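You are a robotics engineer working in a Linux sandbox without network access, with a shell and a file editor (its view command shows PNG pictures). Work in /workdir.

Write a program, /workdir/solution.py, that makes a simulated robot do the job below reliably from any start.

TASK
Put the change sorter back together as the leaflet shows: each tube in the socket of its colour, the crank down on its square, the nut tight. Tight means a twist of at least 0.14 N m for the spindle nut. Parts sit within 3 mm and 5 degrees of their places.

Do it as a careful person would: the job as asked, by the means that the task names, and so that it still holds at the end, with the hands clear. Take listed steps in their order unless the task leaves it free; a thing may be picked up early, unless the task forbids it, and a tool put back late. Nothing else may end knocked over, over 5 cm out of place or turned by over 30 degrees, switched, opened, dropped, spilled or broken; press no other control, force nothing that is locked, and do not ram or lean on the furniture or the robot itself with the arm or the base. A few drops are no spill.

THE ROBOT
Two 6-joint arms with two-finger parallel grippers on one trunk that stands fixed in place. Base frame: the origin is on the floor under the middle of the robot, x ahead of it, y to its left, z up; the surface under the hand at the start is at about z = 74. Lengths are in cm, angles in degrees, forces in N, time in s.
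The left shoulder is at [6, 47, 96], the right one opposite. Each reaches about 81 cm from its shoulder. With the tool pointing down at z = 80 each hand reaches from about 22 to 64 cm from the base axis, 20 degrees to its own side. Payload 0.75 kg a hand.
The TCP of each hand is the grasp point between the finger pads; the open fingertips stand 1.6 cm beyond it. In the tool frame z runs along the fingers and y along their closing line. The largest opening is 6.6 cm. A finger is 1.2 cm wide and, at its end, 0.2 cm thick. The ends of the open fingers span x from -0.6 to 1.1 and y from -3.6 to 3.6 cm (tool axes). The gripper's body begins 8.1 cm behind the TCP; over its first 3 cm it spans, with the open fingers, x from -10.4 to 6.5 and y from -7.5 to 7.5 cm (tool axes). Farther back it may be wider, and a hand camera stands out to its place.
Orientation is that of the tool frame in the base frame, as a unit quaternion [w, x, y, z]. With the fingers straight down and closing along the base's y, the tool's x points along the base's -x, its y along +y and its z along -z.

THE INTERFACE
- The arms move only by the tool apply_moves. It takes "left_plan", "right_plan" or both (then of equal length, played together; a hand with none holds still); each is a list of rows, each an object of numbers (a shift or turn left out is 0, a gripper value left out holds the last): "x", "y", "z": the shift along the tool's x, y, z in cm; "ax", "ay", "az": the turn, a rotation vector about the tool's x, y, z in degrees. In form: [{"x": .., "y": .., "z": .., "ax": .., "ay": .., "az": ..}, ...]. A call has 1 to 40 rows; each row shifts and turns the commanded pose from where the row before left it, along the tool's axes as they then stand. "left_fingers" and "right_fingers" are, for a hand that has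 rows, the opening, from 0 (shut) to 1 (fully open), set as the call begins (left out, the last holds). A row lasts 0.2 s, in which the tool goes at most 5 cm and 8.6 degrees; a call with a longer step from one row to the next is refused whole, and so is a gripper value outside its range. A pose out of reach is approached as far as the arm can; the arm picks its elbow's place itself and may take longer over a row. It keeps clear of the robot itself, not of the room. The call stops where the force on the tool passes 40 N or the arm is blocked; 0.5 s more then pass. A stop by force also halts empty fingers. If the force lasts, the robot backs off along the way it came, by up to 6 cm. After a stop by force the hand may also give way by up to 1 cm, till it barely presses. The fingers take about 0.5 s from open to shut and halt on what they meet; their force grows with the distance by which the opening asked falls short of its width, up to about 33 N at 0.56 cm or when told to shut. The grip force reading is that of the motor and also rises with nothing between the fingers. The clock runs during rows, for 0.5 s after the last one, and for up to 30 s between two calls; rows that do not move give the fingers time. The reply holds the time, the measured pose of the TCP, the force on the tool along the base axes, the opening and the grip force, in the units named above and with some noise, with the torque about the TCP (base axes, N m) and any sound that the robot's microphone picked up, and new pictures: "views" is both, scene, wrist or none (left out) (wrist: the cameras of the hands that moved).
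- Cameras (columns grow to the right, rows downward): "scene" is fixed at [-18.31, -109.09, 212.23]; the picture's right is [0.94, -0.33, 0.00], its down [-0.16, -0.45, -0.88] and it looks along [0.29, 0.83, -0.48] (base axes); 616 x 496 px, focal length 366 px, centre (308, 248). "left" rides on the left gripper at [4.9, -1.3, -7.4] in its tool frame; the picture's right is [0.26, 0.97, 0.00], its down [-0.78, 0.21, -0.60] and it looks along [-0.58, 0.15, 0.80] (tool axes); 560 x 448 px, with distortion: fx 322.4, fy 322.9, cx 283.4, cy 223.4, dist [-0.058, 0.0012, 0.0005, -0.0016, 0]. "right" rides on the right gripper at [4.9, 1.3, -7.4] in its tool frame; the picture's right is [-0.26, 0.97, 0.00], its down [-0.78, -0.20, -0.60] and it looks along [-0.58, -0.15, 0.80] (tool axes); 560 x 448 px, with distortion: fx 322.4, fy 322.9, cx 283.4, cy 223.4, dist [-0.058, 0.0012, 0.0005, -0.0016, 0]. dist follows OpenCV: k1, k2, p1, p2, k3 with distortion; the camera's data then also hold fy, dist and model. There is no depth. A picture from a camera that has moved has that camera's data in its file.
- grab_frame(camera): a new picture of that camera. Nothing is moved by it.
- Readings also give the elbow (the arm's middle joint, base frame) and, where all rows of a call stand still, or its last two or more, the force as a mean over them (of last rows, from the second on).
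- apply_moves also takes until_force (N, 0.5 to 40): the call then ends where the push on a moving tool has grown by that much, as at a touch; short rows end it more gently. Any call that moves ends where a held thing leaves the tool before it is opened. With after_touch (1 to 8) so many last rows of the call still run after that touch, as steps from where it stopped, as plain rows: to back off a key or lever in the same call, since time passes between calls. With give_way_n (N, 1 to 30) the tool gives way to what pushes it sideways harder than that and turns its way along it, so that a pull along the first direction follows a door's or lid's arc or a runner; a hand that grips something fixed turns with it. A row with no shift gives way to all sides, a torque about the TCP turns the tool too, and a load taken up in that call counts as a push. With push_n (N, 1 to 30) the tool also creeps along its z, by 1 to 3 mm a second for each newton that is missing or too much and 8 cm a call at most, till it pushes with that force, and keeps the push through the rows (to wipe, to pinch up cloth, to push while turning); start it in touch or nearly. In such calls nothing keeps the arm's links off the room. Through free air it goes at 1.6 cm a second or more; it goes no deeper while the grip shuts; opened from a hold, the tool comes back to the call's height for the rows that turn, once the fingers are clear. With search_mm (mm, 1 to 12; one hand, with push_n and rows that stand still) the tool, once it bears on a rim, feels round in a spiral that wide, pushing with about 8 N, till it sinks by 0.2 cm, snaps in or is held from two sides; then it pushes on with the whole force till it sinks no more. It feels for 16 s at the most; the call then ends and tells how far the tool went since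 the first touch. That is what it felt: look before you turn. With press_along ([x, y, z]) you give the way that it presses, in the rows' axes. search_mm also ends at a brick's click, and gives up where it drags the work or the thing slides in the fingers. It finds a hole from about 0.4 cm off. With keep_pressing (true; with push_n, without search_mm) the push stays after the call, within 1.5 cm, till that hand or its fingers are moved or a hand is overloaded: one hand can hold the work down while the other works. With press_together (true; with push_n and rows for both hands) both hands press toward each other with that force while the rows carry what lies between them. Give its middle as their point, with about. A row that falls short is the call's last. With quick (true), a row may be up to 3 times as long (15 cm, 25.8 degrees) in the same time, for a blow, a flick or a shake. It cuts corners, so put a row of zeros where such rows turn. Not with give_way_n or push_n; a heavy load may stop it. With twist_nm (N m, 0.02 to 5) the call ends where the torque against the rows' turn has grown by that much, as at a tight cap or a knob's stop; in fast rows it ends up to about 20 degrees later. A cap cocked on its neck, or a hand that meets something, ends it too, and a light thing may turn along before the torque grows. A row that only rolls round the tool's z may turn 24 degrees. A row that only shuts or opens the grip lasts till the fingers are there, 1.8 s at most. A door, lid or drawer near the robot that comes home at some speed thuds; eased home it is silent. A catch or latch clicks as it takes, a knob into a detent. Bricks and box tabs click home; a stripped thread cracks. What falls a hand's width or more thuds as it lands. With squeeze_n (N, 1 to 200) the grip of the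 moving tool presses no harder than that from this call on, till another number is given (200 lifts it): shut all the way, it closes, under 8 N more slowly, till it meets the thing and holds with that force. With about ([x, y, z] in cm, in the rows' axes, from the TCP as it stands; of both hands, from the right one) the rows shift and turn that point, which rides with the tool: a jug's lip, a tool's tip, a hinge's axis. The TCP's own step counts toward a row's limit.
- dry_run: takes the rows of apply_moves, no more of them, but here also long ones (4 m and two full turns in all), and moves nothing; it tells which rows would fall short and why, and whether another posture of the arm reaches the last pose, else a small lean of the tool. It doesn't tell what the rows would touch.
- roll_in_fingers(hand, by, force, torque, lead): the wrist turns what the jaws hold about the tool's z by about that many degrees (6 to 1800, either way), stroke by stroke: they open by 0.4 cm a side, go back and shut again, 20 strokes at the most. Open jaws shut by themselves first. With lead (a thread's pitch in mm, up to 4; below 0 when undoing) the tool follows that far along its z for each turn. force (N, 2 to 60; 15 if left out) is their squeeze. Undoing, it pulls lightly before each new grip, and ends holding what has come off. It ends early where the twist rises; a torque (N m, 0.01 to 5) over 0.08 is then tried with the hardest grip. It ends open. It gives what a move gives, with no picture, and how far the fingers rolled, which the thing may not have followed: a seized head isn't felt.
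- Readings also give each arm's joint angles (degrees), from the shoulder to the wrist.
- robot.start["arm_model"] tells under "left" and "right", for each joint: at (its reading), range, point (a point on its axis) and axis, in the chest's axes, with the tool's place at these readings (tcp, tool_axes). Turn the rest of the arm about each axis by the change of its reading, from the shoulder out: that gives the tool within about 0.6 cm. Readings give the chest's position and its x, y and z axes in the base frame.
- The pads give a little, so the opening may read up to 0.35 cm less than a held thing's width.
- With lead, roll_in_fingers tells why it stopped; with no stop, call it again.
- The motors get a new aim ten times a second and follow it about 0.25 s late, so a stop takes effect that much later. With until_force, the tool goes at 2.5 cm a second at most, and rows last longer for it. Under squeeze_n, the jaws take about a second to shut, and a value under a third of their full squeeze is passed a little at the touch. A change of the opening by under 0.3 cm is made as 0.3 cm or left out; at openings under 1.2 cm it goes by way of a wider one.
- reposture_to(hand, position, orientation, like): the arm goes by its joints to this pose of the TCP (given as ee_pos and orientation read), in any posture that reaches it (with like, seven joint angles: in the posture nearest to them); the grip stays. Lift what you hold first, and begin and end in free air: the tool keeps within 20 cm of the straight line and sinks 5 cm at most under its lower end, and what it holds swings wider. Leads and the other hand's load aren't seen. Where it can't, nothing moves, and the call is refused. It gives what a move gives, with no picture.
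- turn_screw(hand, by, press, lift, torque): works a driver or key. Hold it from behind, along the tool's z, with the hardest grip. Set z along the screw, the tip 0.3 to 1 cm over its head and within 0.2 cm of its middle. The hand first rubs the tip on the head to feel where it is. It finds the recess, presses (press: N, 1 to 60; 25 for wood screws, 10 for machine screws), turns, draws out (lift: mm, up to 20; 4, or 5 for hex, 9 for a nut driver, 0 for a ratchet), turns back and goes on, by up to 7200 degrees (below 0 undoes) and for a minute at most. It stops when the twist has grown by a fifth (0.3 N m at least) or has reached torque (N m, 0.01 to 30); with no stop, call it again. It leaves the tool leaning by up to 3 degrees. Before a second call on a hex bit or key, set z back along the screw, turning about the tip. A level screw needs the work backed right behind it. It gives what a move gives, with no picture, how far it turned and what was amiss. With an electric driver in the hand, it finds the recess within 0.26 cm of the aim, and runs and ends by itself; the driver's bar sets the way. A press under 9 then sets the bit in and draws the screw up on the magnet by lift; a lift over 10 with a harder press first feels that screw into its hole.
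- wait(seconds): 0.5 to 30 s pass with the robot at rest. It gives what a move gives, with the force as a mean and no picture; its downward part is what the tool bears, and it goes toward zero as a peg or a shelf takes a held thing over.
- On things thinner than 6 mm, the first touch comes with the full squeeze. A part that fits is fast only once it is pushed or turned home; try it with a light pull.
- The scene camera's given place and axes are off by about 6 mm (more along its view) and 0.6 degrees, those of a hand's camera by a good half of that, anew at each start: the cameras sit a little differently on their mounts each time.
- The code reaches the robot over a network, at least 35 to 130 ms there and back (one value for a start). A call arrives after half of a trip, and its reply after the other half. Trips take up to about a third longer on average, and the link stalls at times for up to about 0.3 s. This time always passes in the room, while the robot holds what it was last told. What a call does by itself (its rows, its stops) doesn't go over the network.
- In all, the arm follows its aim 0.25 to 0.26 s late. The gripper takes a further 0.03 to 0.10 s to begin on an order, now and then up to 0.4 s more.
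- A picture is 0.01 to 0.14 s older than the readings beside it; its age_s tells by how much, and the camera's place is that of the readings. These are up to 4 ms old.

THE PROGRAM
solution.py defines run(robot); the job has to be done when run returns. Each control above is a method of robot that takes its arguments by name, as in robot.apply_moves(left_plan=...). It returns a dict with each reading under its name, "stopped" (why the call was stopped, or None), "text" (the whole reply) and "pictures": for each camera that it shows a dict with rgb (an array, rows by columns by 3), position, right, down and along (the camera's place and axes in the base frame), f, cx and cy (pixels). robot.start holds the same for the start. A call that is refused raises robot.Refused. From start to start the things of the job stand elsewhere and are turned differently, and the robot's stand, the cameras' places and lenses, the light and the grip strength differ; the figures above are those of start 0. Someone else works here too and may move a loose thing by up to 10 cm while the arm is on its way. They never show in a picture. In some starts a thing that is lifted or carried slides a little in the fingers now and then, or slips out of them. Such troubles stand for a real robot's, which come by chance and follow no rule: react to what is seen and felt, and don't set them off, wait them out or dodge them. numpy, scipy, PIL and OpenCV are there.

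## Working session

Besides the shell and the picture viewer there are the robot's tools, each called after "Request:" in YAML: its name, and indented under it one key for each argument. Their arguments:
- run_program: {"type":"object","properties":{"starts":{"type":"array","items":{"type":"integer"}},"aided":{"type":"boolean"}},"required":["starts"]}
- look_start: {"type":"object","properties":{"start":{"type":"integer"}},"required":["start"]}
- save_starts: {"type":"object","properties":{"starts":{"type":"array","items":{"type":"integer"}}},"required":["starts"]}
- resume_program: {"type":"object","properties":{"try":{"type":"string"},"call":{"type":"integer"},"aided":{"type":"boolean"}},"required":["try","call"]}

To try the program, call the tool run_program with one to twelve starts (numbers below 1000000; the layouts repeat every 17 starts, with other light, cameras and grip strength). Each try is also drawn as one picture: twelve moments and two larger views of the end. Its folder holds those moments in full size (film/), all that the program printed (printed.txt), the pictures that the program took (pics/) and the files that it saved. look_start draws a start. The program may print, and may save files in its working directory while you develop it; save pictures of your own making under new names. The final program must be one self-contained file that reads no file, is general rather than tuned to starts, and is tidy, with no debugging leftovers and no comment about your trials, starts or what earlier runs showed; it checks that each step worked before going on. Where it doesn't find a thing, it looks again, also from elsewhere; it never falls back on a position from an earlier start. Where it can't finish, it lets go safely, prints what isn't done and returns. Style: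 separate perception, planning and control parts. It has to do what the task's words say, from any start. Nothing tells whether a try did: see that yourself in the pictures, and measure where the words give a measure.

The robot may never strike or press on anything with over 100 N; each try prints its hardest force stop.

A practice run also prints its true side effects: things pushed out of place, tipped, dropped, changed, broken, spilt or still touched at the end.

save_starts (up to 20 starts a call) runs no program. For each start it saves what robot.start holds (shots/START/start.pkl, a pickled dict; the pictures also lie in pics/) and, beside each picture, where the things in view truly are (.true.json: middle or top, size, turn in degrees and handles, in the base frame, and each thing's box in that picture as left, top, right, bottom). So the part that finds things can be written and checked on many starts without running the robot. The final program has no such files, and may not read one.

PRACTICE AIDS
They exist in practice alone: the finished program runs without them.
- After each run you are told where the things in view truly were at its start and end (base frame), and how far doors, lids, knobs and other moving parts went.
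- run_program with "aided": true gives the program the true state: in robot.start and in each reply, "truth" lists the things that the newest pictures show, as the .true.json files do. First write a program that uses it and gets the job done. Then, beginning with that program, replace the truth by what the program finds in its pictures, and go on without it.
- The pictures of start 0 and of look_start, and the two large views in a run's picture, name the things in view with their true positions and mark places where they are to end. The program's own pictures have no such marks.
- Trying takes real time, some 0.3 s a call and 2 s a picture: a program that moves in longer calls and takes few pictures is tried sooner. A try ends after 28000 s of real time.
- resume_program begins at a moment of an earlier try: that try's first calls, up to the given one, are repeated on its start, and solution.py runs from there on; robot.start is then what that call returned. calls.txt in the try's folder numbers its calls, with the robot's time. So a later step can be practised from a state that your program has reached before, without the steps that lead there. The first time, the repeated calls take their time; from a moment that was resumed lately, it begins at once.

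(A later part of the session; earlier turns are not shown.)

```bash
cd /workdir; cat src/d_world.py
```

```text
# =============================================================================
# Perception: where the hands and the parts truly are
# =============================================================================

TABLE_LEVEL = 74.0
WORK_AREA = np.array([[16, -56], [86, 62]])
TABLE_SPOTS = np.array([(x, y, 0) for x in np.arange(19, 83, 3.0) for y in np.arange(-52, 58, 3.0)])


def covariance(lengths, angles):
    """Covariance of a twist with these standard deviations."""
    return np.diag(np.r_[np.broadcast_to(lengths, 3), np.radians(np.broadcast_to(angles, 3))] ** 2)


def on_table(length, angle, pose=np.eye(4)):
    """Covariance of a part at this pose that may slide and turn on the table."""
    tilt = 0.05 if is_standing(pose) else 3
    carry = np.kron(np.eye(2), pose[:3, :3].T)
    return carry @ covariance((length, length, tilt / 20), (tilt, tilt, angle)) @ carry.T


def upright(pose):
    """The pose stood upright at z = 0."""
    return shift(*pose[:2, 3]) @ turn('z', yaw_of(pose))


def is_standing(pose):
    """Whether a part at this pose over the table stands on it as it should."""
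    return lean_of(pose) < 5 and abs(pose[2, 3]) < 0.2


class World:
    """A Kalman filter over the errors of both arms and the poses of the parts.

    Each pose is kept in the frame of its holder: the table, a hand or another part.
    """

    OFFSETS = np.array([1.3, 1.2, 1.1, 2.7, 2.2, 3.2])
    GIVE = np.array([0, 0.4, 0.6, 0.3, 0.3, 0])
    FLEX = np.array([0.1, 0.1, 0.12, 0.15, 0.15, 0.15])
    FLEX_TRAVEL = 40.0
    MODEL_ERROR = covariance(0.012, 0.12)

    def __init__(self, start):
        cameras = [hand + ' camera' for hand in HANDS]
        sizes = {**dict.fromkeys(HANDS, 18), **dict.fromkeys(['table', *cameras, *PARTS], 6)}
        ends = np.cumsum(list(sizes.values()))
        self.slots = {name: slice(end - size, end) for (name, size), end in zip(sizes.items(), ends)}
        self.spread = np.zeros((ends[-1],) * 2)
        self.linkages = {hand: Linkage(hand) for hand in HANDS}
        self.holders, self.poses, self.joints, self.openings = {}, {}, {}, {}
        self.put('table', None, shift(z=TABLE_LEVEL), covariance((0, 0, 0.3), 0))
        for hand, camera in zip(HANDS, cameras):
            self.put(camera, hand, CAMERA_MOUNT[hand], covariance(0.25, 0.4))
            self.joints[hand] = read_joints(hand, start)
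            self._block(hand)[:] = np.diag(np.r_[self.OFFSETS, self.GIVE, self.FLEX] ** 2)
        self.read(start)

    def _block(self, name):
        return self.spread[self.slots[name], self.slots[name]]

    def _map(self, name, rows):
        """Makes the errors of one name this linear function of all the errors."""
        change = np.eye(len(self.spread))
        change[self.slots[name]] = rows
        self.spread = change @ self.spread @ change.T

    def read(self, reply):
        """Takes in the readings of a reply."""
        for hand in HANDS:
            joints = read_joints(hand, reply)
            kept = np.exp(-np.abs(joints - self.joints[hand]).max() / self.FLEX_TRAVEL)
            self.linkages[hand].errors[2] *= kept
            self._map(hand, np.eye(len(self.spread))[self.slots[hand]] * np.repeat([1, 1, kept], 6)[:, None])
            self._block(hand)[12:, 12:] += np.diag(self.FLEX ** 2) * (1 - kept ** 2)
            self.joints[hand], self.openings[hand] = joints, reply[hand + '_gripper_width']

    def locate(self, name):
        """A pose in the base frame, and the twist there that each of the errors gives it."""
        motion = np.zeros((6, len(self.spread)))
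        if name is None:
            return np.eye(4), motion
        if name in HANDS:
            frames, pose = self.linkages[name].chain(self.joints[name])
            twists = joint_twists(frames)
            motion[:, self.slots[name]] = np.hstack([twists, twists * joint_loads(self.joints[name]), twists])
        else:
            holder, motion = self.locate(self.holders[name])
            pose = holder @ self.poses[name]
            motion[:, self.slots[name]] = adjoint(pose)
        return pose, motion

    def between(self, frame, name):
        """A pose in the frame of another, and the twist in its own axes that each error gives it."""
        (origin, origin_motion), (pose, motion) = self.locate(frame), self.locate(name)
        return inverse(origin) @ pose, adjoint(inverse(pose)) @ (motion - origin_motion)

    def pose(self, name, frame=None):
        return self.between(frame, name)[0]

    def doubt(self, name, frame=None):
        """Covariance of a pose in the frame of another."""
        motion = self.between(frame, name)[1]
        return motion @ self.spread @ motion.T

    def knows(self, name):
        """Whether the place of a thing, and of all that holds it, is known."""
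        return name is None or name in HANDS or (name in self.holders and self.knows(self.holders[name]))

    def parts(self):
        return [name for name in PARTS if self.knows(name)]

    def put(self, name, holder, pose, spread):
        self.holders[name], self.poses[name] = holder, pose
        self._map(name, 0)
        self._block(name)[:] = spread

    def forget(self, name):
        del self.holders[name], self.poses[name]

    def loosen(self, name, spread):
        self._block(name)[:] += spread

    def play(self, name, slide, give=0.0):
        """Covariance of how a held part slides and swings on the pads, and how they give."""
        carry = adjoint(inverse(self.poses[name]) @ shift(z=0.7))
        return carry @ covariance((slide, give, slide), (10 * give, 25 * slide, 10 * give)) @ carry.T

    def hand_over(self, name, holder, spread):
        """Gives a part, where it is, to another holder."""
        self.poses[name], motion = self.between(holder, name)
        self.holders[name] = holder
        self._map(name, motion)
        self.loosen(name, spread)

    def observe(self, frame, name, pose, information, gradient=0):
        """Takes in what is known of a pose in the frame of another."""
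        total, identity = np.zeros(len(self.spread)), np.eye(len(self.spread))
        for _ in range(3):
            estimate, motion = self.between(frame, name)
            pull = motion.T @ (gradient - information @ pose_twist(inverse(pose) @ estimate))
            damping = np.linalg.inv(identity + self.spread @ motion.T @ information @ motion)
            step = damping @ (self.spread @ pull - total)
            total += step
            for hand in HANDS:
                self.linkages[hand].errors += step[self.slots[hand]].reshape(3, 6)
            for body in self.poses:
                self.poses[body] = self.poses[body] @ twist_pose(step[self.slots[body]])
        spread = damping @ self.spread
        self.spread = (spread + spread.T) / 2

    def take_in(self, hand, name, sighting):
        """Takes in a sighting by a hand's camera, trusting it no more than the models deserve."""
        share = np.linalg.inv(np.eye(6) + sighting.information @ self.MODEL_ERROR)
        self.observe(hand + ' camera', name, sighting.pose, share @ sighting.information, share @ sighting.gradient)

    def balls(self, hand):
        """Centres and radii of balls that cover an arm, without its fingers."""
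        return self.linkages[hand].balls(self.joints[hand], BODY_BALLS)


def is_good(seen):
    return seen is not None and seen.edges > 0.42 and seen.colours > np.interp(seen.edges, [0.45, 0.6], [0.5, 0.25])


def is_bad(seen):
    if seen.shown < 0.55:
        return seen.shown > 0.3 and seen.edges < 0.25
    return seen.edges < 0.4 or (seen.edges < 0.55 and seen.colours < 0.25)


def worth_of(seen):
    return seen.edges * seen.colours * seen.shown ** 0.3


def in_line_with(shape, pose, bodies):
    """Those of the bodies, in a camera's frame, that may hide some of a body at this pose."""
    middle, chosen = transform(pose, shape.centre[None])[0], []
    for body, place in bodies:
        centre = transform(place, body.centre[None])[0]
        nearest = middle * np.clip(centre @ middle / (middle @ middle), 0, 1)
        if np.linalg.norm(centre - nearest) < shape.radius + body.radius:
            chosen.append((body, place))
    return chosen


class Search:
    """Seeks a lost part in any pose, on the table or on other things, in pictures from different places."""

    # camera: its pose over the table; rays: to the patches of the part's key colour; areas: theirs, at 1 cm;
    # channels: how blue the bare table looks, the saturation and the brightness, each by a telling difference.
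    View = namedtuple('View', 'picture camera rays areas channels')
    # host: what holds the part, if it has fallen into a seat, else the table.
    Fit = namedtuple('Fit', 'worth pose host sure')
    CAMERA_ERROR, GUESS_ERROR = covariance(0.12, 0.3), covariance(0.3, 4)

    def __init__(self, world, name, random):
        self.world, self.part, self.random = world, PARTS[name], random
        self.seats = [SEATS[name], STAND_SEAT] if name == 'shield' else [SEATS[name]]
        self.origin = self.focus = transform(world.pose(name, 'table'), self.part.shape.centre[None])[0]
        self.views, self.bodies, self.leads = [], [], []
        rolls = range(0, 360 if self.part.symmetry == 360 else 181, 30)
        pitches = (0, -22, 22) if self.part.symmetry > 90 else (0,)
        self.turns = np.array([turn('z', yaw) @ turn('y', pitch) @ turn('x', roll)
                               for yaw, pitch, roll in product(range(0, 360, 20), pitches, rolls)])

    def likely_places(self, count):
        """Points over the table, round and under the focus, at which to look for the part."""
        return np.c_[self.random.normal(self.focus[:2], 4.5, (count, 2)), self.random.uniform(1, self.focus[2] + 2, count)]

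    def others(self, view, pose):
        """The known parts that may hide the lost one at this pose, in the camera's frame."""
        table = inverse(view.camera)
        return in_line_with(self.part.shape, table @ pose, [(shape, table @ place) for shape, place in self.bodies])

    def room(self, points):
        """Least distance from the points to the table and to the known parts."""
        return min(points[:, 2].min(),
                   *(shape.distance(transform(inverse(pose), points)).min() for shape, pose in self.bodies))

    def view_of(self, picture):
        camera = self.world.pose(picture.hand + ' camera', 'table')
        bare = np.isinf(picture.cover).astype(np.uint8)
        for shape, pose in self.bodies:
            points = transform(inverse(camera) @ pose, shape.samples)
            if unit(points)[:, 2].max() > 0.55:
                cv2.fillConvexPoly(bare, cv2.convexHull(picture.lens.project(points).astype(np.int32)), 0)
        bare = cv2.erode(bare, np.ones((7, 7), np.uint8))
        middles, areas = (np.concatenate([column[:6] for column in columns]) for columns in
                          zip(picture.blobs(self.part.key[0]), picture.blobs(self.part.key[0], bare)))
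        red, green, blue = cv2.split(cv2.GaussianBlur(picture.image, (0, 0), 1.5))
        channels = cv2.merge([np.where(bare, (blue - red) / (red + green + blue + 1e-3), np.nan) / 0.012,
                              picture.hsv[..., 1] / 0.06, np.log(picture.hsv[..., 2] + 0.02) / 0.5])
        return self.View(picture, camera, unit(picture.lens.rays(middles)) @ camera[:3, :3].T,
                         areas / picture.lens.focal.prod(), channels)

    def seeds(self):
        """Points, with their covariances, at which the newest rays cross earlier ones; the likeliest first."""
        new, slack, crossings = self.views[0], self.part.key[2] + 0.2, []
        for old in self.views[1:]:
            eyes = np.array([new.camera[:3, 3], old.camera[:3, 3]])
            for i, j in product(range(len(new.rays)), range(len(old.rays))):
                rays = np.array([new.rays[i], old.rays[j]])
                across = np.eye(3) - rays[:, None] * rays[:, :, None]
                doubt = np.linalg.pinv(across.sum(0))
                point = doubt @ np.einsum('kij,kj->i', across, eyes)
                miss = np.linalg.norm(across[0] @ (point - eyes[0]))
                shares = np.array([new.areas[i], old.areas[j]]) * ((point - eyes) ** 2).sum(1) / self.part.patch
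                if (rays[0] @ rays[1] < 0.98 and miss < 1.5 * slack and -2 < point[2] < 24 and shares.max() > 0.1
                        and (point[:2] > WORK_AREA[0] - 5).all() and (point[:2] < WORK_AREA[1] + 5).all()):
                    cost = (miss / slack + np.abs(np.log(shares)).mean() + abs(self.room(point[None]) - 1.5) / 3
                            + np.linalg.norm((point - self.origin)[:2]) / 12)
                    crossings.append((cost, point, doubt * slack ** 2))
        seeds = []
        for _, point, doubt in sorted(crossings, key=lambda crossing: crossing[0]):
            if all(np.linalg.norm(point - other) > 2 * slack for other, _ in seeds):
                seeds.append((point, doubt))
        return seeds[:3]

    def marks_worth(self, view, pose):
        """How well a picture shows the marks of the part at this pose; below 0 if they are lacking."""
        lens, pose, worth = view.picture.lens, inverse(view.camera) @ pose, 0
        for channel, higher, lower, normals in self.part.marks:
            points = transform(pose, np.array([higher, lower]))
            shown = (((unit(inverse(pose)[:3, 3] - higher) * normals).sum(1) > 0.4)
                     & lens.sees(points, view.picture.cover).all(0))
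            first, second = sample(view.channels, lens.project(points))[..., channel]
            worth += 0.3 * np.nansum(np.clip(first - second - 0.25, -1, 1)[shown]) / max(shown.sum(), 4)
        return worth

    def guesses(self, point, doubt):
        """The poses about a seed, with their covariances, that best match the newest picture."""
        shape, key, view = self.part.shape, shift(*self.part.key[1]), self.views[0]
        poses = shift(*point) @ self.turns @ inverse(key)
        lowest = transform(poses, shape.samples)[..., 2].min(1)
        guesses = []
        for pose in poses[lowest > -0.2 * shape.radius - 1.5 * doubt[2, 2] ** 0.5]:
            spread = covariance(0, 9)
            spread[:3, :3] = pose[:3, :3].T @ doubt @ pose[:3, :3]
            spread = adjoint(key) @ spread @ adjoint(key).T
            near, score = seek_outline(shape, inverse(view.camera) @ pose, spread, view.picture,
                                       self.others(view, pose), self.random)
            guesses.append((score + self.marks_worth(view, view.camera @ near), view.camera @ near, spread))
        return [guess[1:] for guess in sorted(guesses, key=lambda guess: -guess[0])[:16]]

    def refine(self, pose, spread, homes):
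        """Fits a guess to all the pictures, twice over."""
        shape = self.part.shape
        for widening in (1, 0.3):
            doubt, sightings = widening * spread, []
            for view in self.views[::-1]:
                expected, doubt = inverse(view.camera) @ pose, doubt + self.CAMERA_ERROR
                others = self.others(view, pose)
                near, score = seek_outline(shape, expected, doubt, view.picture, others, self.random)
                seen = fit_outline(shape, near, expected, doubt, view.picture, others) if np.isfinite(score) else None
                sightings += [seen] if seen else []
                if is_good(seen):
                    pose, doubt = view.camera @ seen.pose, np.linalg.inv(np.linalg.inv(doubt) + seen.information)
        marks = sum(self.marks_worth(view, pose) for view in self.views)
        worths = np.array([worth_of(seen) for seen in sightings if is_good(seen)])
        host = next((host for host, home in homes.items()
                     if gap(home, pose)[0] < 0.5 and lean_of(pose) < 8), 'table')
        marked = marks > 0.08 or not self.part.marks or host != 'table'
        sure = (worths > 0.36).sum() >= 2 if marked else marks >= 0 and (worths > 0.55).sum() >= 3
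        self.log.append((marks, sightings))
        return self.Fit(marks + sum(map(worth_of, sightings)) + 0.03 * pose[2, 2], pose, host,
                        sure and not any(map(is_bad, sightings)))

    def add(self, picture):
        """Takes in a picture; returns the fit of the part, once it is sure."""
        world = self.world
        self.bodies = [(PARTS[name].shape, world.pose(name, 'table')) for name in world.parts()]
        self.views = [self.view_of(picture), *self.views[:2]]
        homes = {seat.host: world.pose(seat.host, 'table') @ seat.pose for seat in self.seats if world.knows(seat.host)}
        guesses = [(pose, self.GUESS_ERROR) for pose in (*homes.values(), *self.leads)]
        guesses += [guess for seed in self.seeds() for guess in self.guesses(*seed)]
        self.log = []
        fits = [self.refine(*guess, homes) for guess in guesses]
        self.log = list(zip(fits, self.log))
        fits = [fit for fit in sorted(fits, key=lambda fit: -fit.worth)
                if fit.worth > 0.7 and abs(self.room(transform(fit.pose, self.part.shape.edges[:, :3]))) < 0.5]
        self.leads = [fit.pose for fit in fits[:3]]
        self.focus = transform(fits[0].pose, self.part.shape.centre[None])[0] if fits else self.origin
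        return fits[0] if fits and fits[0].sure else None


class Vision:
    """Finds the parts in the hand cameras' pictures and keeps the world up to date."""

    def __init__(self, world, start):
        self.world = world
        self.lenses = {hand: Lens(start['pictures'][hand]) for hand in HANDS}
        self.greys = {hand: [] for hand in HANDS}
        self.misses = dict.fromkeys(PARTS, 0)
        self.last_poses = {'base': shift(45, 0, TABLE_LEVEL)}
        self.searches, self.fitted = {}, set()
        self.random = np.random.default_rng(0)
        self.log = []

    def develop(self, hand, data):
        """The picture that a hand's camera has just taken, by the table's colour in its first ones."""
        lens, rgb, greys, cover = self.lenses[hand], data['rgb'], self.greys[hand], self.cover(hand)
        if len(greys) < 5:
            spots = transform(self.world.pose('table', hand + ' camera'), TABLE_SPOTS[TABLE_SPOTS[:, 0] < 68])
            spots = spots[lens.sees(spots, cover) & (np.linalg.norm(spots, axis=1) > 25)]
            if len(spots) > 35:
                greys.append(np.median(sample(cv2.blur(rgb, (5, 5)), lens.project(spots)[None])[0], 0))
        return Picture(hand, lens, rgb, np.median(greys or rgb[np.isinf(cover)], 0), cover)

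    def cover(self, hand):
        """Depth of the robot at each pixel of a hand's camera."""
        world, camera = self.world, hand + ' camera'
        centres, radii = world.balls(OTHER_HAND[hand])
        return self.lenses[hand].cover([(world.pose(each, camera), world.openings[each]) for each in HANDS], 3,
                                       zip(transform(inverse(world.pose(camera)), centres), radii))

    def calibrate(self, picture):
        """Finds how the camera sits on its hand from the empty fingers."""
        world, hand = self.world, picture.hand
        fingers, expected = Fingers(world.openings[hand]), world.pose(hand, hand + ' camera')
        spread = world.doubt(hand, hand + ' camera') + World.MODEL_ERROR
        picture.cover = np.full_like(picture.cover, np.inf)
        pose, _ = seek_outline(fingers, expected, spread, picture, (), self.random)
        sighting = fit_outline(fingers, pose, expected, spread, picture, (), (12, 6, 3))
        if sighting and sighting.edges > 0.5:
            world.take_in(hand, hand, sighting)
        picture.cover = self.cover(hand)

    def others(self, picture, name, pose):
        """The parts that may hide some of a part at this pose, in the camera's frame."""
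        world = self.world
        places = {other: world.pose(other, picture.hand + ' camera') for other in world.parts() if other != name}
        places.update({other: pose @ world.poses[other] for other in world.poses if world.holders[other] == name})
        return in_line_with(PARTS[name].shape, pose, [(PARTS[other].shape, place) for other, place in places.items()])

    def sight(self, picture, name, slack=0):
        """Fits a known part to the picture, near where it is thought to be."""
        camera, shape = picture.hand + ' camera', PARTS[name].shape
        expected = self.world.pose(name, camera)
        spread = self.world.doubt(name, camera) + 4 * World.MODEL_ERROR + slack
        others = self.others(picture, name, expected)
        pose, score = seek_outline(shape, expected, spread, picture, others, self.random)
        return fit_outline(shape, pose, expected, spread, picture, others) if np.isfinite(score) else None

    def track(self, picture, name):
        """Follows a part; tells if it is where it should be, or None if the picture cannot tell."""
        world = self.world
        if np.linalg.norm(world.pose(name, picture.hand + ' camera')[:3, 3]) > 62:
            return None
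        seen = self.sight(picture, name)
        if seen is None or seen.shown < 0.12:
            return None
        if name not in self.fitted and (seen.edges < 0.58 or not is_good(seen)):
            holder = world.holders[name]
            slack = (world.play(name, 0.3, 0.03) if holder in HANDS else
                     on_table(0.8, 6, world.poses[name]) if holder == 'table' else covariance(0.35, 5))
            loose = self.sight(picture, name, slack)
            if is_good(loose) and loose.shown > 0.3 and loose.edges > seen.edges + 0.09:
                world.loosen(name, slack)
                seen = loose
        self.log.append((picture.hand, name, seen))
        if is_good(seen):
            world.take_in(picture.hand, name, seen)
            return True
        return False if is_bad(seen) else None

    def seeds(self, picture, name, level):
        """Places at this level over the table, not yet taken, at which the picture shows a part's key colour."""
        world, colour = self.world, PARTS[name].key[0]
        camera = world.pose(picture.hand + ' camera', 'table')
        middles, areas = picture.blobs(colour)
        rays = picture.lens.rays(middles) @ camera[:3, :3].T
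        depths = (level - camera[2, 3]) / np.minimum(rays[:, 2], -1e-3)
        places = camera[:3, 3] + depths[:, None] * rays
        shares = areas * (depths / picture.lens.focal[0]) ** 2 / PARTS[name].patch
        usable = ((depths < 70) & (shares > 0.15) & (shares < 3.5)
                  & ((places[:, :2] > WORK_AREA[0]) & (places[:, :2] < WORK_AREA[1])).all(1))
        for other in world.parts():
            if other != name:
                local, shape = transform(world.pose('table', other), places), PARTS[other].shape
                usable &= ((local < shape.low - 0.3) | (local > shape.high + 0.3))[:, :2].any(1)
        return places[usable][:4]

    def guesses(self, picture, name):
        """Poses on the table near which a part may stand; one that was lost may not have moved."""
        part, key = PARTS[name], np.array(PARTS[name].key[1])
        for place, yaw in product(self.seeds(picture, name, key[2]), range(0, part.symmetry, 20)):
            yield shift(*place) @ turn('z', yaw) @ shift(*-key)
        if name in self.last_poses:
            yield upright(self.last_poses[name])

    def discover(self, picture, name):
        """The best sighting of a part anywhere on the table."""
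        part, camera = PARTS[name], picture.hand + ' camera'
        table, table_doubt = self.world.pose('table', camera), self.world.doubt('table', camera)
        key, slack, guesses = shift(*part.key[1]), part.key[2], []
        for guess in self.guesses(picture, name):
            carry, ray = adjoint(inverse(guess)), unit(inverse(table @ guess @ key)[:3, 3])
            free = carry @ table_doubt @ carry.T + on_table(30, 9, guess)
            across = (np.eye(3) - np.outer(ray, ray)) @ adjoint(inverse(key))[:3] / slack
            spread = np.linalg.inv(np.linalg.inv(free) + across.T @ across)
            others = self.others(picture, name, table @ guess)
            guesses.append((*seek_outline(part.shape, table @ guess, spread, picture, others, self.random),
                            spread, others))
        sightings = []
        for pose, _, spread, others in sorted(guesses, key=lambda guess: -guess[1])[:3]:
            pose, _ = seek_outline(part.shape, pose, spread / 3, picture, others, self.random)
            sightings.append(fit_outline(part.shape, pose, pose, spread, picture, others))
        return max(filter(None, sightings), key=worth_of, default=None)

    def find(self, picture, name):
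        """Seeks a part anywhere on the table; tells if it was found."""
        world, seen = self.world, self.discover(picture, name)
        shown, colours = (0.4, 0.5) if name == 'base' else (0.8, 0.7)
        if not is_good(seen) or seen.shown < shown or seen.colours < colours:
            return False
        world.put(name, 'table', upright(world.pose(picture.hand + ' camera', 'table') @ seen.pose), on_table(20, 30))
        world.take_in(picture.hand, name, seen)
        if name == 'stand' and 'shield' not in (*world.poses, *self.searches):
            world.put('shield', 'stand', shift(z=STAND_FLOOR), covariance((0.3, 0.05, 0.03), (2, 0.3, 0.5)))
        return True

    def retrieve(self, picture, name):
        """Goes on with the search for a lost part; tells if it was found."""
        fit = self.searches[name].add(picture)
        if fit:
            if fit.host == 'table' and is_standing(fit.pose):
                self.world.put(name, 'table', upright(fit.pose), on_table(0.3, 3))
            else:
                self.world.put(name, fit.host, self.world.pose('table', fit.host) @ fit.pose, covariance(0.2, 2.5))
            del self.searches[name]
            note('found', name, fit.host, fit.pose[:3, 3], 'z', fit.pose[:3, 2], 'yaw', yaw_of(fit.pose), fit.worth)
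        return bool(fit)

    def lose(self, name):
        """Forgets where a part is; one that can be picked up may have come to lie in any pose."""
        note('lose', name)
        world = self.world
        poses = {each: world.pose(each) for each in world.parts()}
        if name in SEATS:
            self.searches[name] = Search(world, name, self.random)
        world.forget(name)
        self.last_poses.update({each: pose for each, pose in poses.items() if not world.knows(each)})
        self.misses[name] = 0

    def update(self, pictures):
        """Follows the known parts and seeks the missing ones; returns the names of those seen."""
        world, verdicts = self.world, {}
        for picture in pictures:
            for name in sorted(PARTS, key=lambda name: -PARTS[name].patch):
                if world.knows(name):
                    verdicts.setdefault(name, []).append(self.track(picture, name))
                elif name not in (*world.poses, *self.searches, 'shield') and (name == 'base' or world.knows('base')):
                    verdicts.setdefault(name, []).append(self.find(picture, name) or None)
            for name in list(self.searches) if world.knows('base') else ():
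                verdicts.setdefault(name, []).append(self.retrieve(picture, name) or None)
        for name, verdict in verdicts.items():
            self.misses[name] = 0 if any(verdict) else self.misses[name] + verdict.count(False)
        return {name for name, verdict in verdicts.items() if any(verdict)}
```

```bash
cd /workdir; cat src/e_planning.py src/f_control.py
```

```text
# =============================================================================
# Planning
# =============================================================================

APPROACH = 7.0      # how far behind a grasp the hand stops to look
LIFT = 4.0          # how far a part is lifted from where it stood
HOVER = 1.2         # how far above its first touch a part is held to be looked at
OPEN_ROOM = 2.2     # how far from everything a hand stays while it travels
STROKE_WORTH = 800  # the cost of a stroke, times its span

# The spans of distance, and of angle from the vertical, from which to look.
ViewStyle = namedtuple('ViewStyle', 'distances slants may_stay')
SURVEY_VIEW = ViewStyle((38, 46), (0, 30), False)
CLOSE_VIEW = ViewStyle((22, 36), (5, 35), False)
SEARCH_VIEW = ViewStyle((28, 40), (20, 45), False)
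SIDE_VIEW = ViewStyle((20, 42), (35, 75), True)

# offset: how the part's frame is turned, by its symmetry or by tipping it, for the grasp;
# passing: a pose in the air, and the transfer by which the other hand takes the part on from there.
Transfer = namedtuple('Transfer', 'cost hand grasp offset seat passing', defaults=[None] * 5)
NO_TRANSFER = Transfer(np.inf)


class Obstacles:
    """The table, and the bodies and balls that a hand has to keep clear of."""

    def __init__(self, table, bodies, balls=None):
        self.table, self.bodies, self.balls = table, bodies, balls

    def clearance(self, centres, radii):
        """Least gap, up to 3 cm, that each set of balls leaves to the obstacles."""
        points = centres.reshape(-1, 3)
        radii = np.broadcast_to(radii, centres.shape[:-1]).ravel()
        gaps = np.minimum(points[:, 2] - self.table + 0.4 - radii, 3.0)
        for shape, pose in self.bodies:
            local = transform(inverse(pose), points)
            near = np.flatnonzero(((local > shape.low - 3 - radii[:, None])
                                   & (local < shape.high + 3 + radii[:, None])).all(1))
            gaps[near] = np.minimum(gaps[near], shape.distance(local[near]) - radii[near])
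        if self.balls is not None:
            for centre, radius in zip(*self.balls):
                gaps = np.minimum(gaps, np.linalg.norm(points - centre, axis=1) - radii - radius - 3.0)
        return gaps.reshape(centres.shape[:-1]).min(-1)

    def hides(self, points, eye):
        """Which of the points something hides from the eye."""
        rays = unit(eye - points)
        hidden = np.zeros(len(points), bool)
        for shape, pose in self.bodies:
            local = transform(inverse(pose), np.vstack([points + 0.5 * rays, eye]))
            hidden |= shape.hides(local[:-1], local[-1])
        if self.balls is not None:
            offsets = self.balls[0][:, None] - points
            along = np.clip((offsets * rays).sum(2), 0, np.linalg.norm(eye - points, axis=1))
            misses = np.linalg.norm(offsets - along[..., None] * rays, axis=2)
            hidden |= (misses < self.balls[1][:, None] + 0.4).any(0)
        return hidden

    def arm_clearance(self, linkage, joints, carried):
        return self.clearance(*linkage.balls(joints, carried))


def equivalents(pose, period):
    """The pose turned about its z by each multiple of the period."""
    return pose @ turn('z', np.arange(0, 360, period))


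def station_costs(linkage, grasps, poses, rise, obstacles=None, letting_go=False, leeway=0.0):
    """Cost of each grasp (rows) on a part at each pose (columns), with the way to and from it.

    It is high near the ends of the arm's reach and near obstacles, and infinite beyond the leeway.
    """
    tools = poses[None] @ np.array([grasp.pose for grasp in grasps])[:, None]
    joints = linkage.solve(np.array([tools, tools @ shift(z=-2.5), tools @ shift(z=-APPROACH), shift(z=rise) @ tools]))
    margin = np.minimum(joint_margin(joints) + 10 * leeway, 2 * (spare_reach(joints) + leeway))
    costs = np.where(margin > 0.3, 12 / (np.maximum(margin, 0) + 1) + (joints[..., 3] / 90) ** 2, np.inf).max(0)
    if obstacles is not None:
        openings = np.array([release_opening(grasp.width) if letting_go else grasp.opening for grasp in grasps])
        for opening in np.unique(openings):
            chosen = np.isfinite(costs) & (openings == opening)[:, None]
            room = obstacles.arm_clearance(linkage, joints[:, chosen], hand_balls(opening)).min(0)
            costs[chosen] += np.where(room + leeway > 0.02, 4 * np.maximum(1 - room / 0.8, 0) ** 2, np.inf)
    return costs


def release_opening(width):
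    return max(width + 0.6, 1.3)


def rise_over(seat):
    """How far above its place a part is held to be looked at."""
    return max([ledge.height for ledge in seat.ledges], default=0) + HOVER


def seat_costs(linkage, grasps, host, seat, obstacles=None, leeway=0.0):
    """Cost of each grasp (rows) at each of a seat's equal places (columns).

    Also the span of the clockwise stroke that is best made from there, which is none without a thread.
    """
    lowest = seat.slide - seat.thread
    targets = equivalents(host @ seat.pose @ shift(z=lowest), seat.turns) @ seat.stance
    costs = station_costs(linkage, grasps, targets, rise_over(seat) - lowest, obstacles, True, leeway)
    if not seat.thread:
        return costs, np.zeros_like(costs)
    spans = np.arange(0, 181, seat.turns)
    worst = np.maximum.accumulate([np.roll(costs, span // seat.turns, 1) for span in spans])[spans >= 40]
    totals = STROKE_WORTH / spans[spans >= 40, None, None] + 2 * worst
    return totals.min(0), spans[spans >= 40][totals.argmin(0)]


def cheapest(transfers):
    return min([NO_TRANSFER, *transfers], key=lambda transfer: transfer.cost)


def plan_picks(linkage, part, pose, obstacles, tips=(0,)):
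    """The ways, best first, in which a hand can pick a part up, tipping it by one of the tips."""
    offsets = np.concatenate(equivalents(about((0, 0, STRIP_LEVEL), turn('x', tips))[:, None], part.symmetry))
    costs = station_costs(linkage, part.grasps, pose @ offsets, LIFT, obstacles) + lean_of(offsets) / 2
    picks = [Transfer(row.min() / 2 + grasp.cost, linkage.hand, grasp, offsets[row.argmin()])
             for grasp, row in zip(part.grasps, costs) if np.isfinite(row.min())]
    return sorted(picks, key=lambda pick: pick.cost)


def plan_transfer(linkages, part, pose, host, seat, obstacles, tips=(0,)):
    """The best hand and grasp to take a part from its pose to a seat."""
    transfers = []
    for linkage in linkages:
        picks = plan_picks(linkage, part, pose, obstacles, tips)
        if picks:
            costs = seat_costs(linkage, [pick.grasp for pick in picks], host, seat, obstacles)[0].min(1)
            transfers += [pick._replace(cost=pick.cost + cost, seat=seat) for pick, cost in zip(picks, costs)]
    return cheapest(transfers)


def hand_gaps(first, second):
    """The gap that two hands leave between them, for each first (rows) and each second grasp (columns)."""
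    balls = hand_balls(3.0, coarse=True)
    these, those = (transform(np.array([grasp.pose for grasp in grasps]), balls[:, :3]) for grasps in (first, second))
    return np.array([(np.linalg.norm(those[:, :, None] - centres, axis=3) - balls[:, 3:] - balls[:, 3]).min((1, 2))
                     for centres in these])


def plan_passing(linkages, part, pose, host, seat, obstacles, tips=(0,)):
    """A transfer in which one hand picks a part up and passes it to the other."""
    meetings = np.concatenate([equivalents(shift(x, y, obstacles.table + 17), ROUND)
                               for x, y in product((24, 30), (-8, 0, 8))])
    transfers = []
    for giver, taker in permutations(linkages):
        picks = plan_picks(giver, part, pose, obstacles, tips)[:60]
        ends = seat_costs(taker, part.grasps, host, seat, obstacles)[0].min(1) + [grasp.cost for grasp in part.grasps]
        if not picks:
            continue
        gives, takes = [pick.grasp for pick in picks], [part.grasps[i] for i in np.argsort(ends)[:60]]
        totals = ((station_costs(giver, gives, meetings, 0) + [[pick.cost] for pick in picks])[:, None]
                  + station_costs(taker, takes, meetings, LIFT) + np.sort(ends)[:60, None]
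                  + np.where(hand_gaps(gives, takes) > 3.0, 0, np.inf)[..., None])
        for i, j, k in zip(*np.unravel_index(np.argsort(totals, None)[:300], totals.shape)):
            held = giver.solve(meetings[k] @ gives[i].pose)
            beside = Obstacles(obstacles.table, obstacles.bodies, giver.balls(held, hand_balls(0, coarse=True)))
            coming = taker.solve(meetings[k] @ takes[j].pose @ shift(z=-APPROACH))
            if (beside.arm_clearance(taker, coming, hand_balls(takes[j].opening)) > OPEN_ROOM + 0.4
                    and obstacles.clearance(transform(meetings[k], part.shape.samples), 0) > OPEN_ROOM + 0.6):
                second = Transfer(0, taker.hand, takes[j], np.eye(4), seat)
                transfers.append(picks[i]._replace(cost=totals[i, j, k], seat=seat, passing=(meetings[k], second)))
                break
    return cheapest(transfers)


def free_spots(part, obstacles, random):
    """Some poses on the table, in its frame, where a part can stand with room all round."""
    spots = np.array([(x, y, 0) for x in np.arange(27, 56, 2.0) for y in np.arange(-42, 43, 2.0)])
    extent = np.linalg.norm(part.shape.samples[:, :2], axis=1).max()
    room = Obstacles(0, obstacles.bodies).clearance((spots + [0, 0, obstacles.table + 1])[:, None], extent + 1)
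    return shift(*random.permutation(spots[room > 2.0])[:70].T)


def plan_relay(linkages, part, pose, host, seat, obstacles, random):
    """A transfer to a spot on the table from which a second one reaches the seat."""
    table = shift(z=obstacles.table)
    spots = equivalents(free_spots(part, obstacles, random)[:, None], ROUND)
    legs = np.full((2, spots.shape[0] * spots.shape[1]), np.inf)
    for linkage in linkages:
        ends = (station_costs(linkage, part.grasps, equivalents(pose, part.symmetry), LIFT, obstacles),
                seat_costs(linkage, part.grasps, host, seat, obstacles)[0])
        for leg, end in zip(legs, ends):
            costs = end.min(1) + [grasp.cost for grasp in part.grasps]
            chosen = [i for i in np.argsort(costs)[:40] if np.isfinite(costs[i])]
            if chosen:
                middle = station_costs(linkage, [part.grasps[i] for i in chosen], table @ np.concatenate(spots), LIFT)
                np.minimum(leg, (middle + costs[chosen, None]).min(0), out=leg)
    totals = legs.reshape(2, len(spots), -1, part.symmetry // ROUND).min(2).sum(0)
    best = NO_TRANSFER
    for i in np.argsort(totals.min(1))[:8]:
        spot = spots[i, totals[i].argmin()]
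        first = plan_transfer(linkages, part, pose, table, Seat('table', spot, part.symmetry), obstacles)
        cost = max(first.cost, plan_transfer(linkages, part, table @ spot, host, seat, obstacles).cost)
        if cost < best.cost:
            best = first._replace(cost=cost)
    return best


def table_seats(part, tilts, obstacles, random, count):
    """Seats at so many free spots of the table, turned every way, for a part at each of the tilts."""
    spots = np.concatenate(equivalents(free_spots(part, obstacles, random)[:count, None], 30))
    return [Seat('table', spot, 360, stance=stance) for stance, spot in product(part.shape.resting(tilts), spots)]


def plan_set_down(linkage, grasp, seats, obstacles):
    """The best of these seats on the table for a part that is held by this grasp."""
    if not seats:
        return NO_TRANSFER
    places = shift(z=obstacles.table) @ np.array([seat.pose @ seat.stance for seat in seats])
    costs = station_costs(linkage, [grasp], places, LIFT, obstacles, True)[0] + lean_of(places) / 15
    return Transfer(costs.min(), linkage.hand, grasp, seat=seats[costs.argmin()])


def plan_righting(linkages, part, pose, obstacles, random):
    """A transfer that sets a fallen part on its foot or, failing that, lays it so that the next one can."""
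    part = part._replace(grasps=[*part.grasps, *part.righting.grasps])

    def laying(pose, seats):
        transfers = []
        for linkage in linkages:
            for pick in plan_picks(linkage, part, pose, obstacles)[:24]:
                end = plan_set_down(linkage, pick.grasp, seats, obstacles)
                transfers.append(pick._replace(cost=pick.cost + end.cost, seat=end.seat))
        return cheapest(transfers)

    footings = table_seats(part, part.righting.tilts, obstacles, random, 8)
    best = laying(pose, footings)
    sides = table_seats(part, part.righting.sides, obstacles, random, 20) if best.cost > 15 else []
    for _ in range(8 if sides else 0):
        turning = laying(pose, [sides[i] for i in random.permutation(len(sides))[:12]])
        if turning.hand:
            then = laying(shift(z=obstacles.table) @ turning.seat.pose @ turning.seat.stance, footings)
            best = cheapest([best, turning._replace(cost=turning.cost + then.cost)])
    return best


def plan_route(linkage, start, goal, carried, obstacles):
    """Way points in joint angles that lead clear of the obstacles to the goal, or None."""
    def room(first, second):
        return obstacles.arm_clearance(linkage, linkage.line(first, second, 1.5, 5.0), carried).min()

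    def gateways(joints):
        """Postures in the open that are easily reached from this one."""
        tool, here = linkage.tool(joints), obstacles.arm_clearance(linkage, joints, carried)
        inward = unit(SHOULDER[linkage.hand][:2] - tool[:2, 3])
        options = linkage.solve(np.array([shift(*(back * inward), up) @ tool @ shift(z=-draw)
                                          for up, back, draw in product((0, 3, 7, 12, 18, 26), (0, 7, 16), (0, 6))]))
        options[0] = joints
        options = options[joint_margin(options) > min(joint_margin(joints) - 0.1, 1)]
        options = options[obstacles.arm_clearance(linkage, options, carried) > OPEN_ROOM + 0.2]
        return [option for option in options if room(joints, option) > min(here - 0.35, 1.5)]

    routes = [[out, into] for out, into in product(gateways(start), gateways(goal))]
    routes.sort(key=lambda route: np.linalg.norm(np.diff([start, *route, goal], axis=0)[:, :5], axis=1).sum())
    routes = routes[:20] + routes[20::5] + [[out, resting_joints(linkage), into] for out, into in routes[::11]]
    for route in routes:
        if all(room(first, second) > OPEN_ROOM for first, second in zip(route, route[1:])):
            return route + [goal]
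    return None


def resting_joints(linkage):
    return linkage.solve(shift(24, 48 * SIDE[linkage.hand], 108) @ DOWN)


def plan_view(linkage, joints, lens, points, weights, style, obstacles, random, across=None):
    """Joint angles, best first, at which the hand's camera sees the most of the points.

    With across, the place of another camera, views that cross its line of sight are preferred.
    """
    count, middle = 5000, np.average(points, 0, weights)
    aims = points[random.choice(len(points), count, p=weights / weights.sum())]
    aims += random.uniform(0, 1, (count, 1)) * (middle - aims)
    cameras = (shift(*aims.T) @ turn('z', random.uniform(0, 360, count))
               @ turn('y', 180 - random.uniform(*style.slants, count))
               @ turn('z', random.uniform(0, 360, count))
               @ shift(z=-random.uniform(*style.distances, count))
               @ turn('x', random.uniform(-18, 4, count)))
    mount = CAMERA_MOUNT[linkage.hand]
    angles = linkage.solve(cameras @ inverse(mount))
    usable = (joint_margin(angles) > 8) & (cameras[:, 0, 3] > 22) & (np.abs(cameras[:, 1, 3]) < 58)
    usable[usable] = obstacles.arm_clearance(linkage, angles[usable], hand_balls(FULL_OPENING)) > 2.9
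    angles = angles[usable]
    if style.may_stay and obstacles.arm_clearance(linkage, joints, hand_balls(FULL_OPENING)) > 2.0:
        angles = np.vstack([angles, joints])
    cameras = linkage.tool(angles) @ mount

    sights = cameras[:, None, :3, 3] - points
    ranges = np.linalg.norm(sights, axis=2)
    slants = np.degrees(np.arccos(sights[..., 2] / ranges))
    fingers = lens.cover([(inverse(mount), FULL_OPENING)], 12)
    worth = (weights * lens.sees(transform(inverse(cameras), points), fingers, 15)
             * np.minimum(style.distances[0] / ranges, 1) * (slants < style.slants[1] + 18))
    travel = np.abs(angles - joints).max(1, initial=0)
    ease = np.where(travel > 0, 1 - travel / 500, 1.2)
    if across is not None:
        crossing = np.cross(unit(cameras[:, :3, 3] - middle), unit(across - middle))
        ease *= 0.3 + np.linalg.norm(crossing, axis=1)
    scores = {i: ease[i] * (worth[i] * ~obstacles.hides(points, cameras[i, :3, 3])).sum()
              for i in np.argsort(-worth.sum(1) * ease)[:60]}
    return [angles[i] for i in sorted(scores, key=scores.get, reverse=True)[:6]]


# =============================================================================
# Control
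# =============================================================================

HARDEST = 200       # the squeeze that sets the fingers no limit


class Trouble(Exception):
    """A step did not go as planned, and may be tried again."""


class Defeat(Exception):
    """The job cannot be finished."""


class Arm:
    """Drives one soft arm in joint angles, making up for its sag and its friction."""

    SAG = np.array([0, 1.3, 0.5, 0, 0, 0])
    FRICTION = np.array([0.25, 0.3, 0.3, 0.2, 0.25, 0.2])
    LOADED_FRICTION = np.array([0, 0.5, 0.25, 0, 0, 0])
    MOST_LAG = np.array([1.0, 0.4])
    COMMAND_LOW = np.array([-174, -103, 15, -174, -104, -174])
    COMMAND_HIGH = np.array([174, 69.8, 177, 174, 125, 174])

    def __init__(self, robot, hand, on_reply):
        self.robot, self.hand, self.on_reply = robot, hand, on_reply
        self.nominal = Linkage(hand)
        # By joint: what its sag and its friction differ from the model, and the covariance of the two.
        self.lags = np.zeros((6, 2))
        self.lag_spread = np.tile(np.diag([0.3, 0.15]) ** 2, (6, 1, 1))
        self.reply = robot.start
        self.command = self.joints = read_joints(hand, robot.start)

    def note(self, reply):
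        self.reply, self.joints = reply, read_joints(self.hand, reply)
        self.opening = reply[self.hand + '_gripper_width']
        self.on_reply(reply)

    def _command_for(self, joints, heading=0):
        loads = joint_loads(joints)
        sag = self.SAG * loads + self.lags[:, 0]
        friction = self.FRICTION + self.LOADED_FRICTION * np.abs(loads) + self.lags[:, 1]
        return np.clip(joints - sag + friction * heading, self.COMMAND_LOW, self.COMMAND_HIGH)

    def _learn(self, start, goal, heading):
        """Corrects each moved joint's sag and friction by where it came to rest."""
        travel, miss, stretch = np.abs(goal - start), self.joints - goal, self.nominal.stretch(goal)
        # A nearly straight arm stops short of stretching out, which tells nothing about its joints.
        miss -= np.interp(goal[2], [40, 55], [1, 0]) * (miss @ stretch) * stretch
        self.lag_spread += np.diag([0.2, 0.06]) ** 2 * min(travel[:5].max() / 40 + 0.004, 1)
        for joint in np.flatnonzero(np.abs(heading) == 1):
            row, spread = np.array([1, -heading[joint]]), self.lag_spread[joint]
            gain = spread @ row / (row @ spread @ row + 0.17 ** 2)
            self.lags[joint] = np.clip(self.lags[joint] + gain * np.clip(miss[joint], -1, 1), -self.MOST_LAG, self.MOST_LAG)
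            self.lag_spread[joint] -= np.outer(gain, row @ spread)

    def take_over(self):
        """Sets the commanded pose outright, to where it holds the arm as it stands."""
        self.command = self._command_for(self.joints)
        pose = self.nominal.tool(self.command)
        orientation = np.roll(Rotation.from_matrix(pose[:3, :3]).as_quat(), 1)
        try:
            self.note(self.robot.reposture_to(hand=self.hand, position=pose[:3, 3].tolist(),
                                              orientation=orientation.tolist()))
        except self.robot.Refused:
            self.command = self.joints

    def _rows_to(self, command):
        """Rows from the last commanded pose to this one."""
        rows = []
        for joints in self.nominal.line(self.command, command, 4.8, 8.3):
            twist = pose_twist(inverse(self.nominal.tool(self.command)) @ self.nominal.tool(joints))
            values = np.r_[twist[:3], np.degrees(twist[3:])].tolist()
            rows.append(dict(zip(('x', 'y', 'z', 'ax', 'ay', 'az'), values)))
            self.command = joints
        return rows

    def _send(self, rows, **options):
        for first in range(0, len(rows), 40):
            last = first + 40 >= len(rows)
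            chosen = {key: value for key, value in options.items() if last or key != 'views'}
            try:
                self.note(self.robot.apply_moves(**{self.hand + '_plan': rows[first:first + 40]}, **chosen))
                stop = self.reply['stopped'] or ('out of reach' in self.reply['text'] and 'a row fell short')
            except self.robot.Refused as refusal:
                stop = refusal
            if stop:
                self.take_over()
                raise Trouble(f'the {self.hand} arm was stopped ({stop})')

    def follow(self, path, dwell=1, learn=True, relax=True, **options):
        """Moves through these joint angles, one to a row, then eases off so that no joint creeps on."""
        start, rows, heading = self.joints, [], np.zeros(6)
        for previous, joints in zip([start, *path], path):
            heading = np.clip(heading + (joints - previous) / 0.12, -1, 1)
            rows += self._rows_to(self._command_for(joints, heading))
        rows += [{}] * dwell
        if relax:
            rows += self._rows_to(self._command_for(path[-1]))
        self._send(rows, **options)
        if learn:
            self._learn(start, path[-1], heading)

    def hold(self, rows=1, **options):
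        """Stands still for some rows."""
        self._send([{}] * rows, **options)

    def set_fingers(self, opening, **options):
        self.hold(3, **{self.hand + '_fingers': min(opening / FULL_OPENING, 1.0)}, **options)

    def shut(self, squeeze=HARDEST):
        self.set_fingers(0, squeeze_n=squeeze)

    def twist(self):
        """The torque about the vertical on the tool, with the joints' friction in it."""
        return self.reply[self.hand + '_wrist_torque'][2]
```

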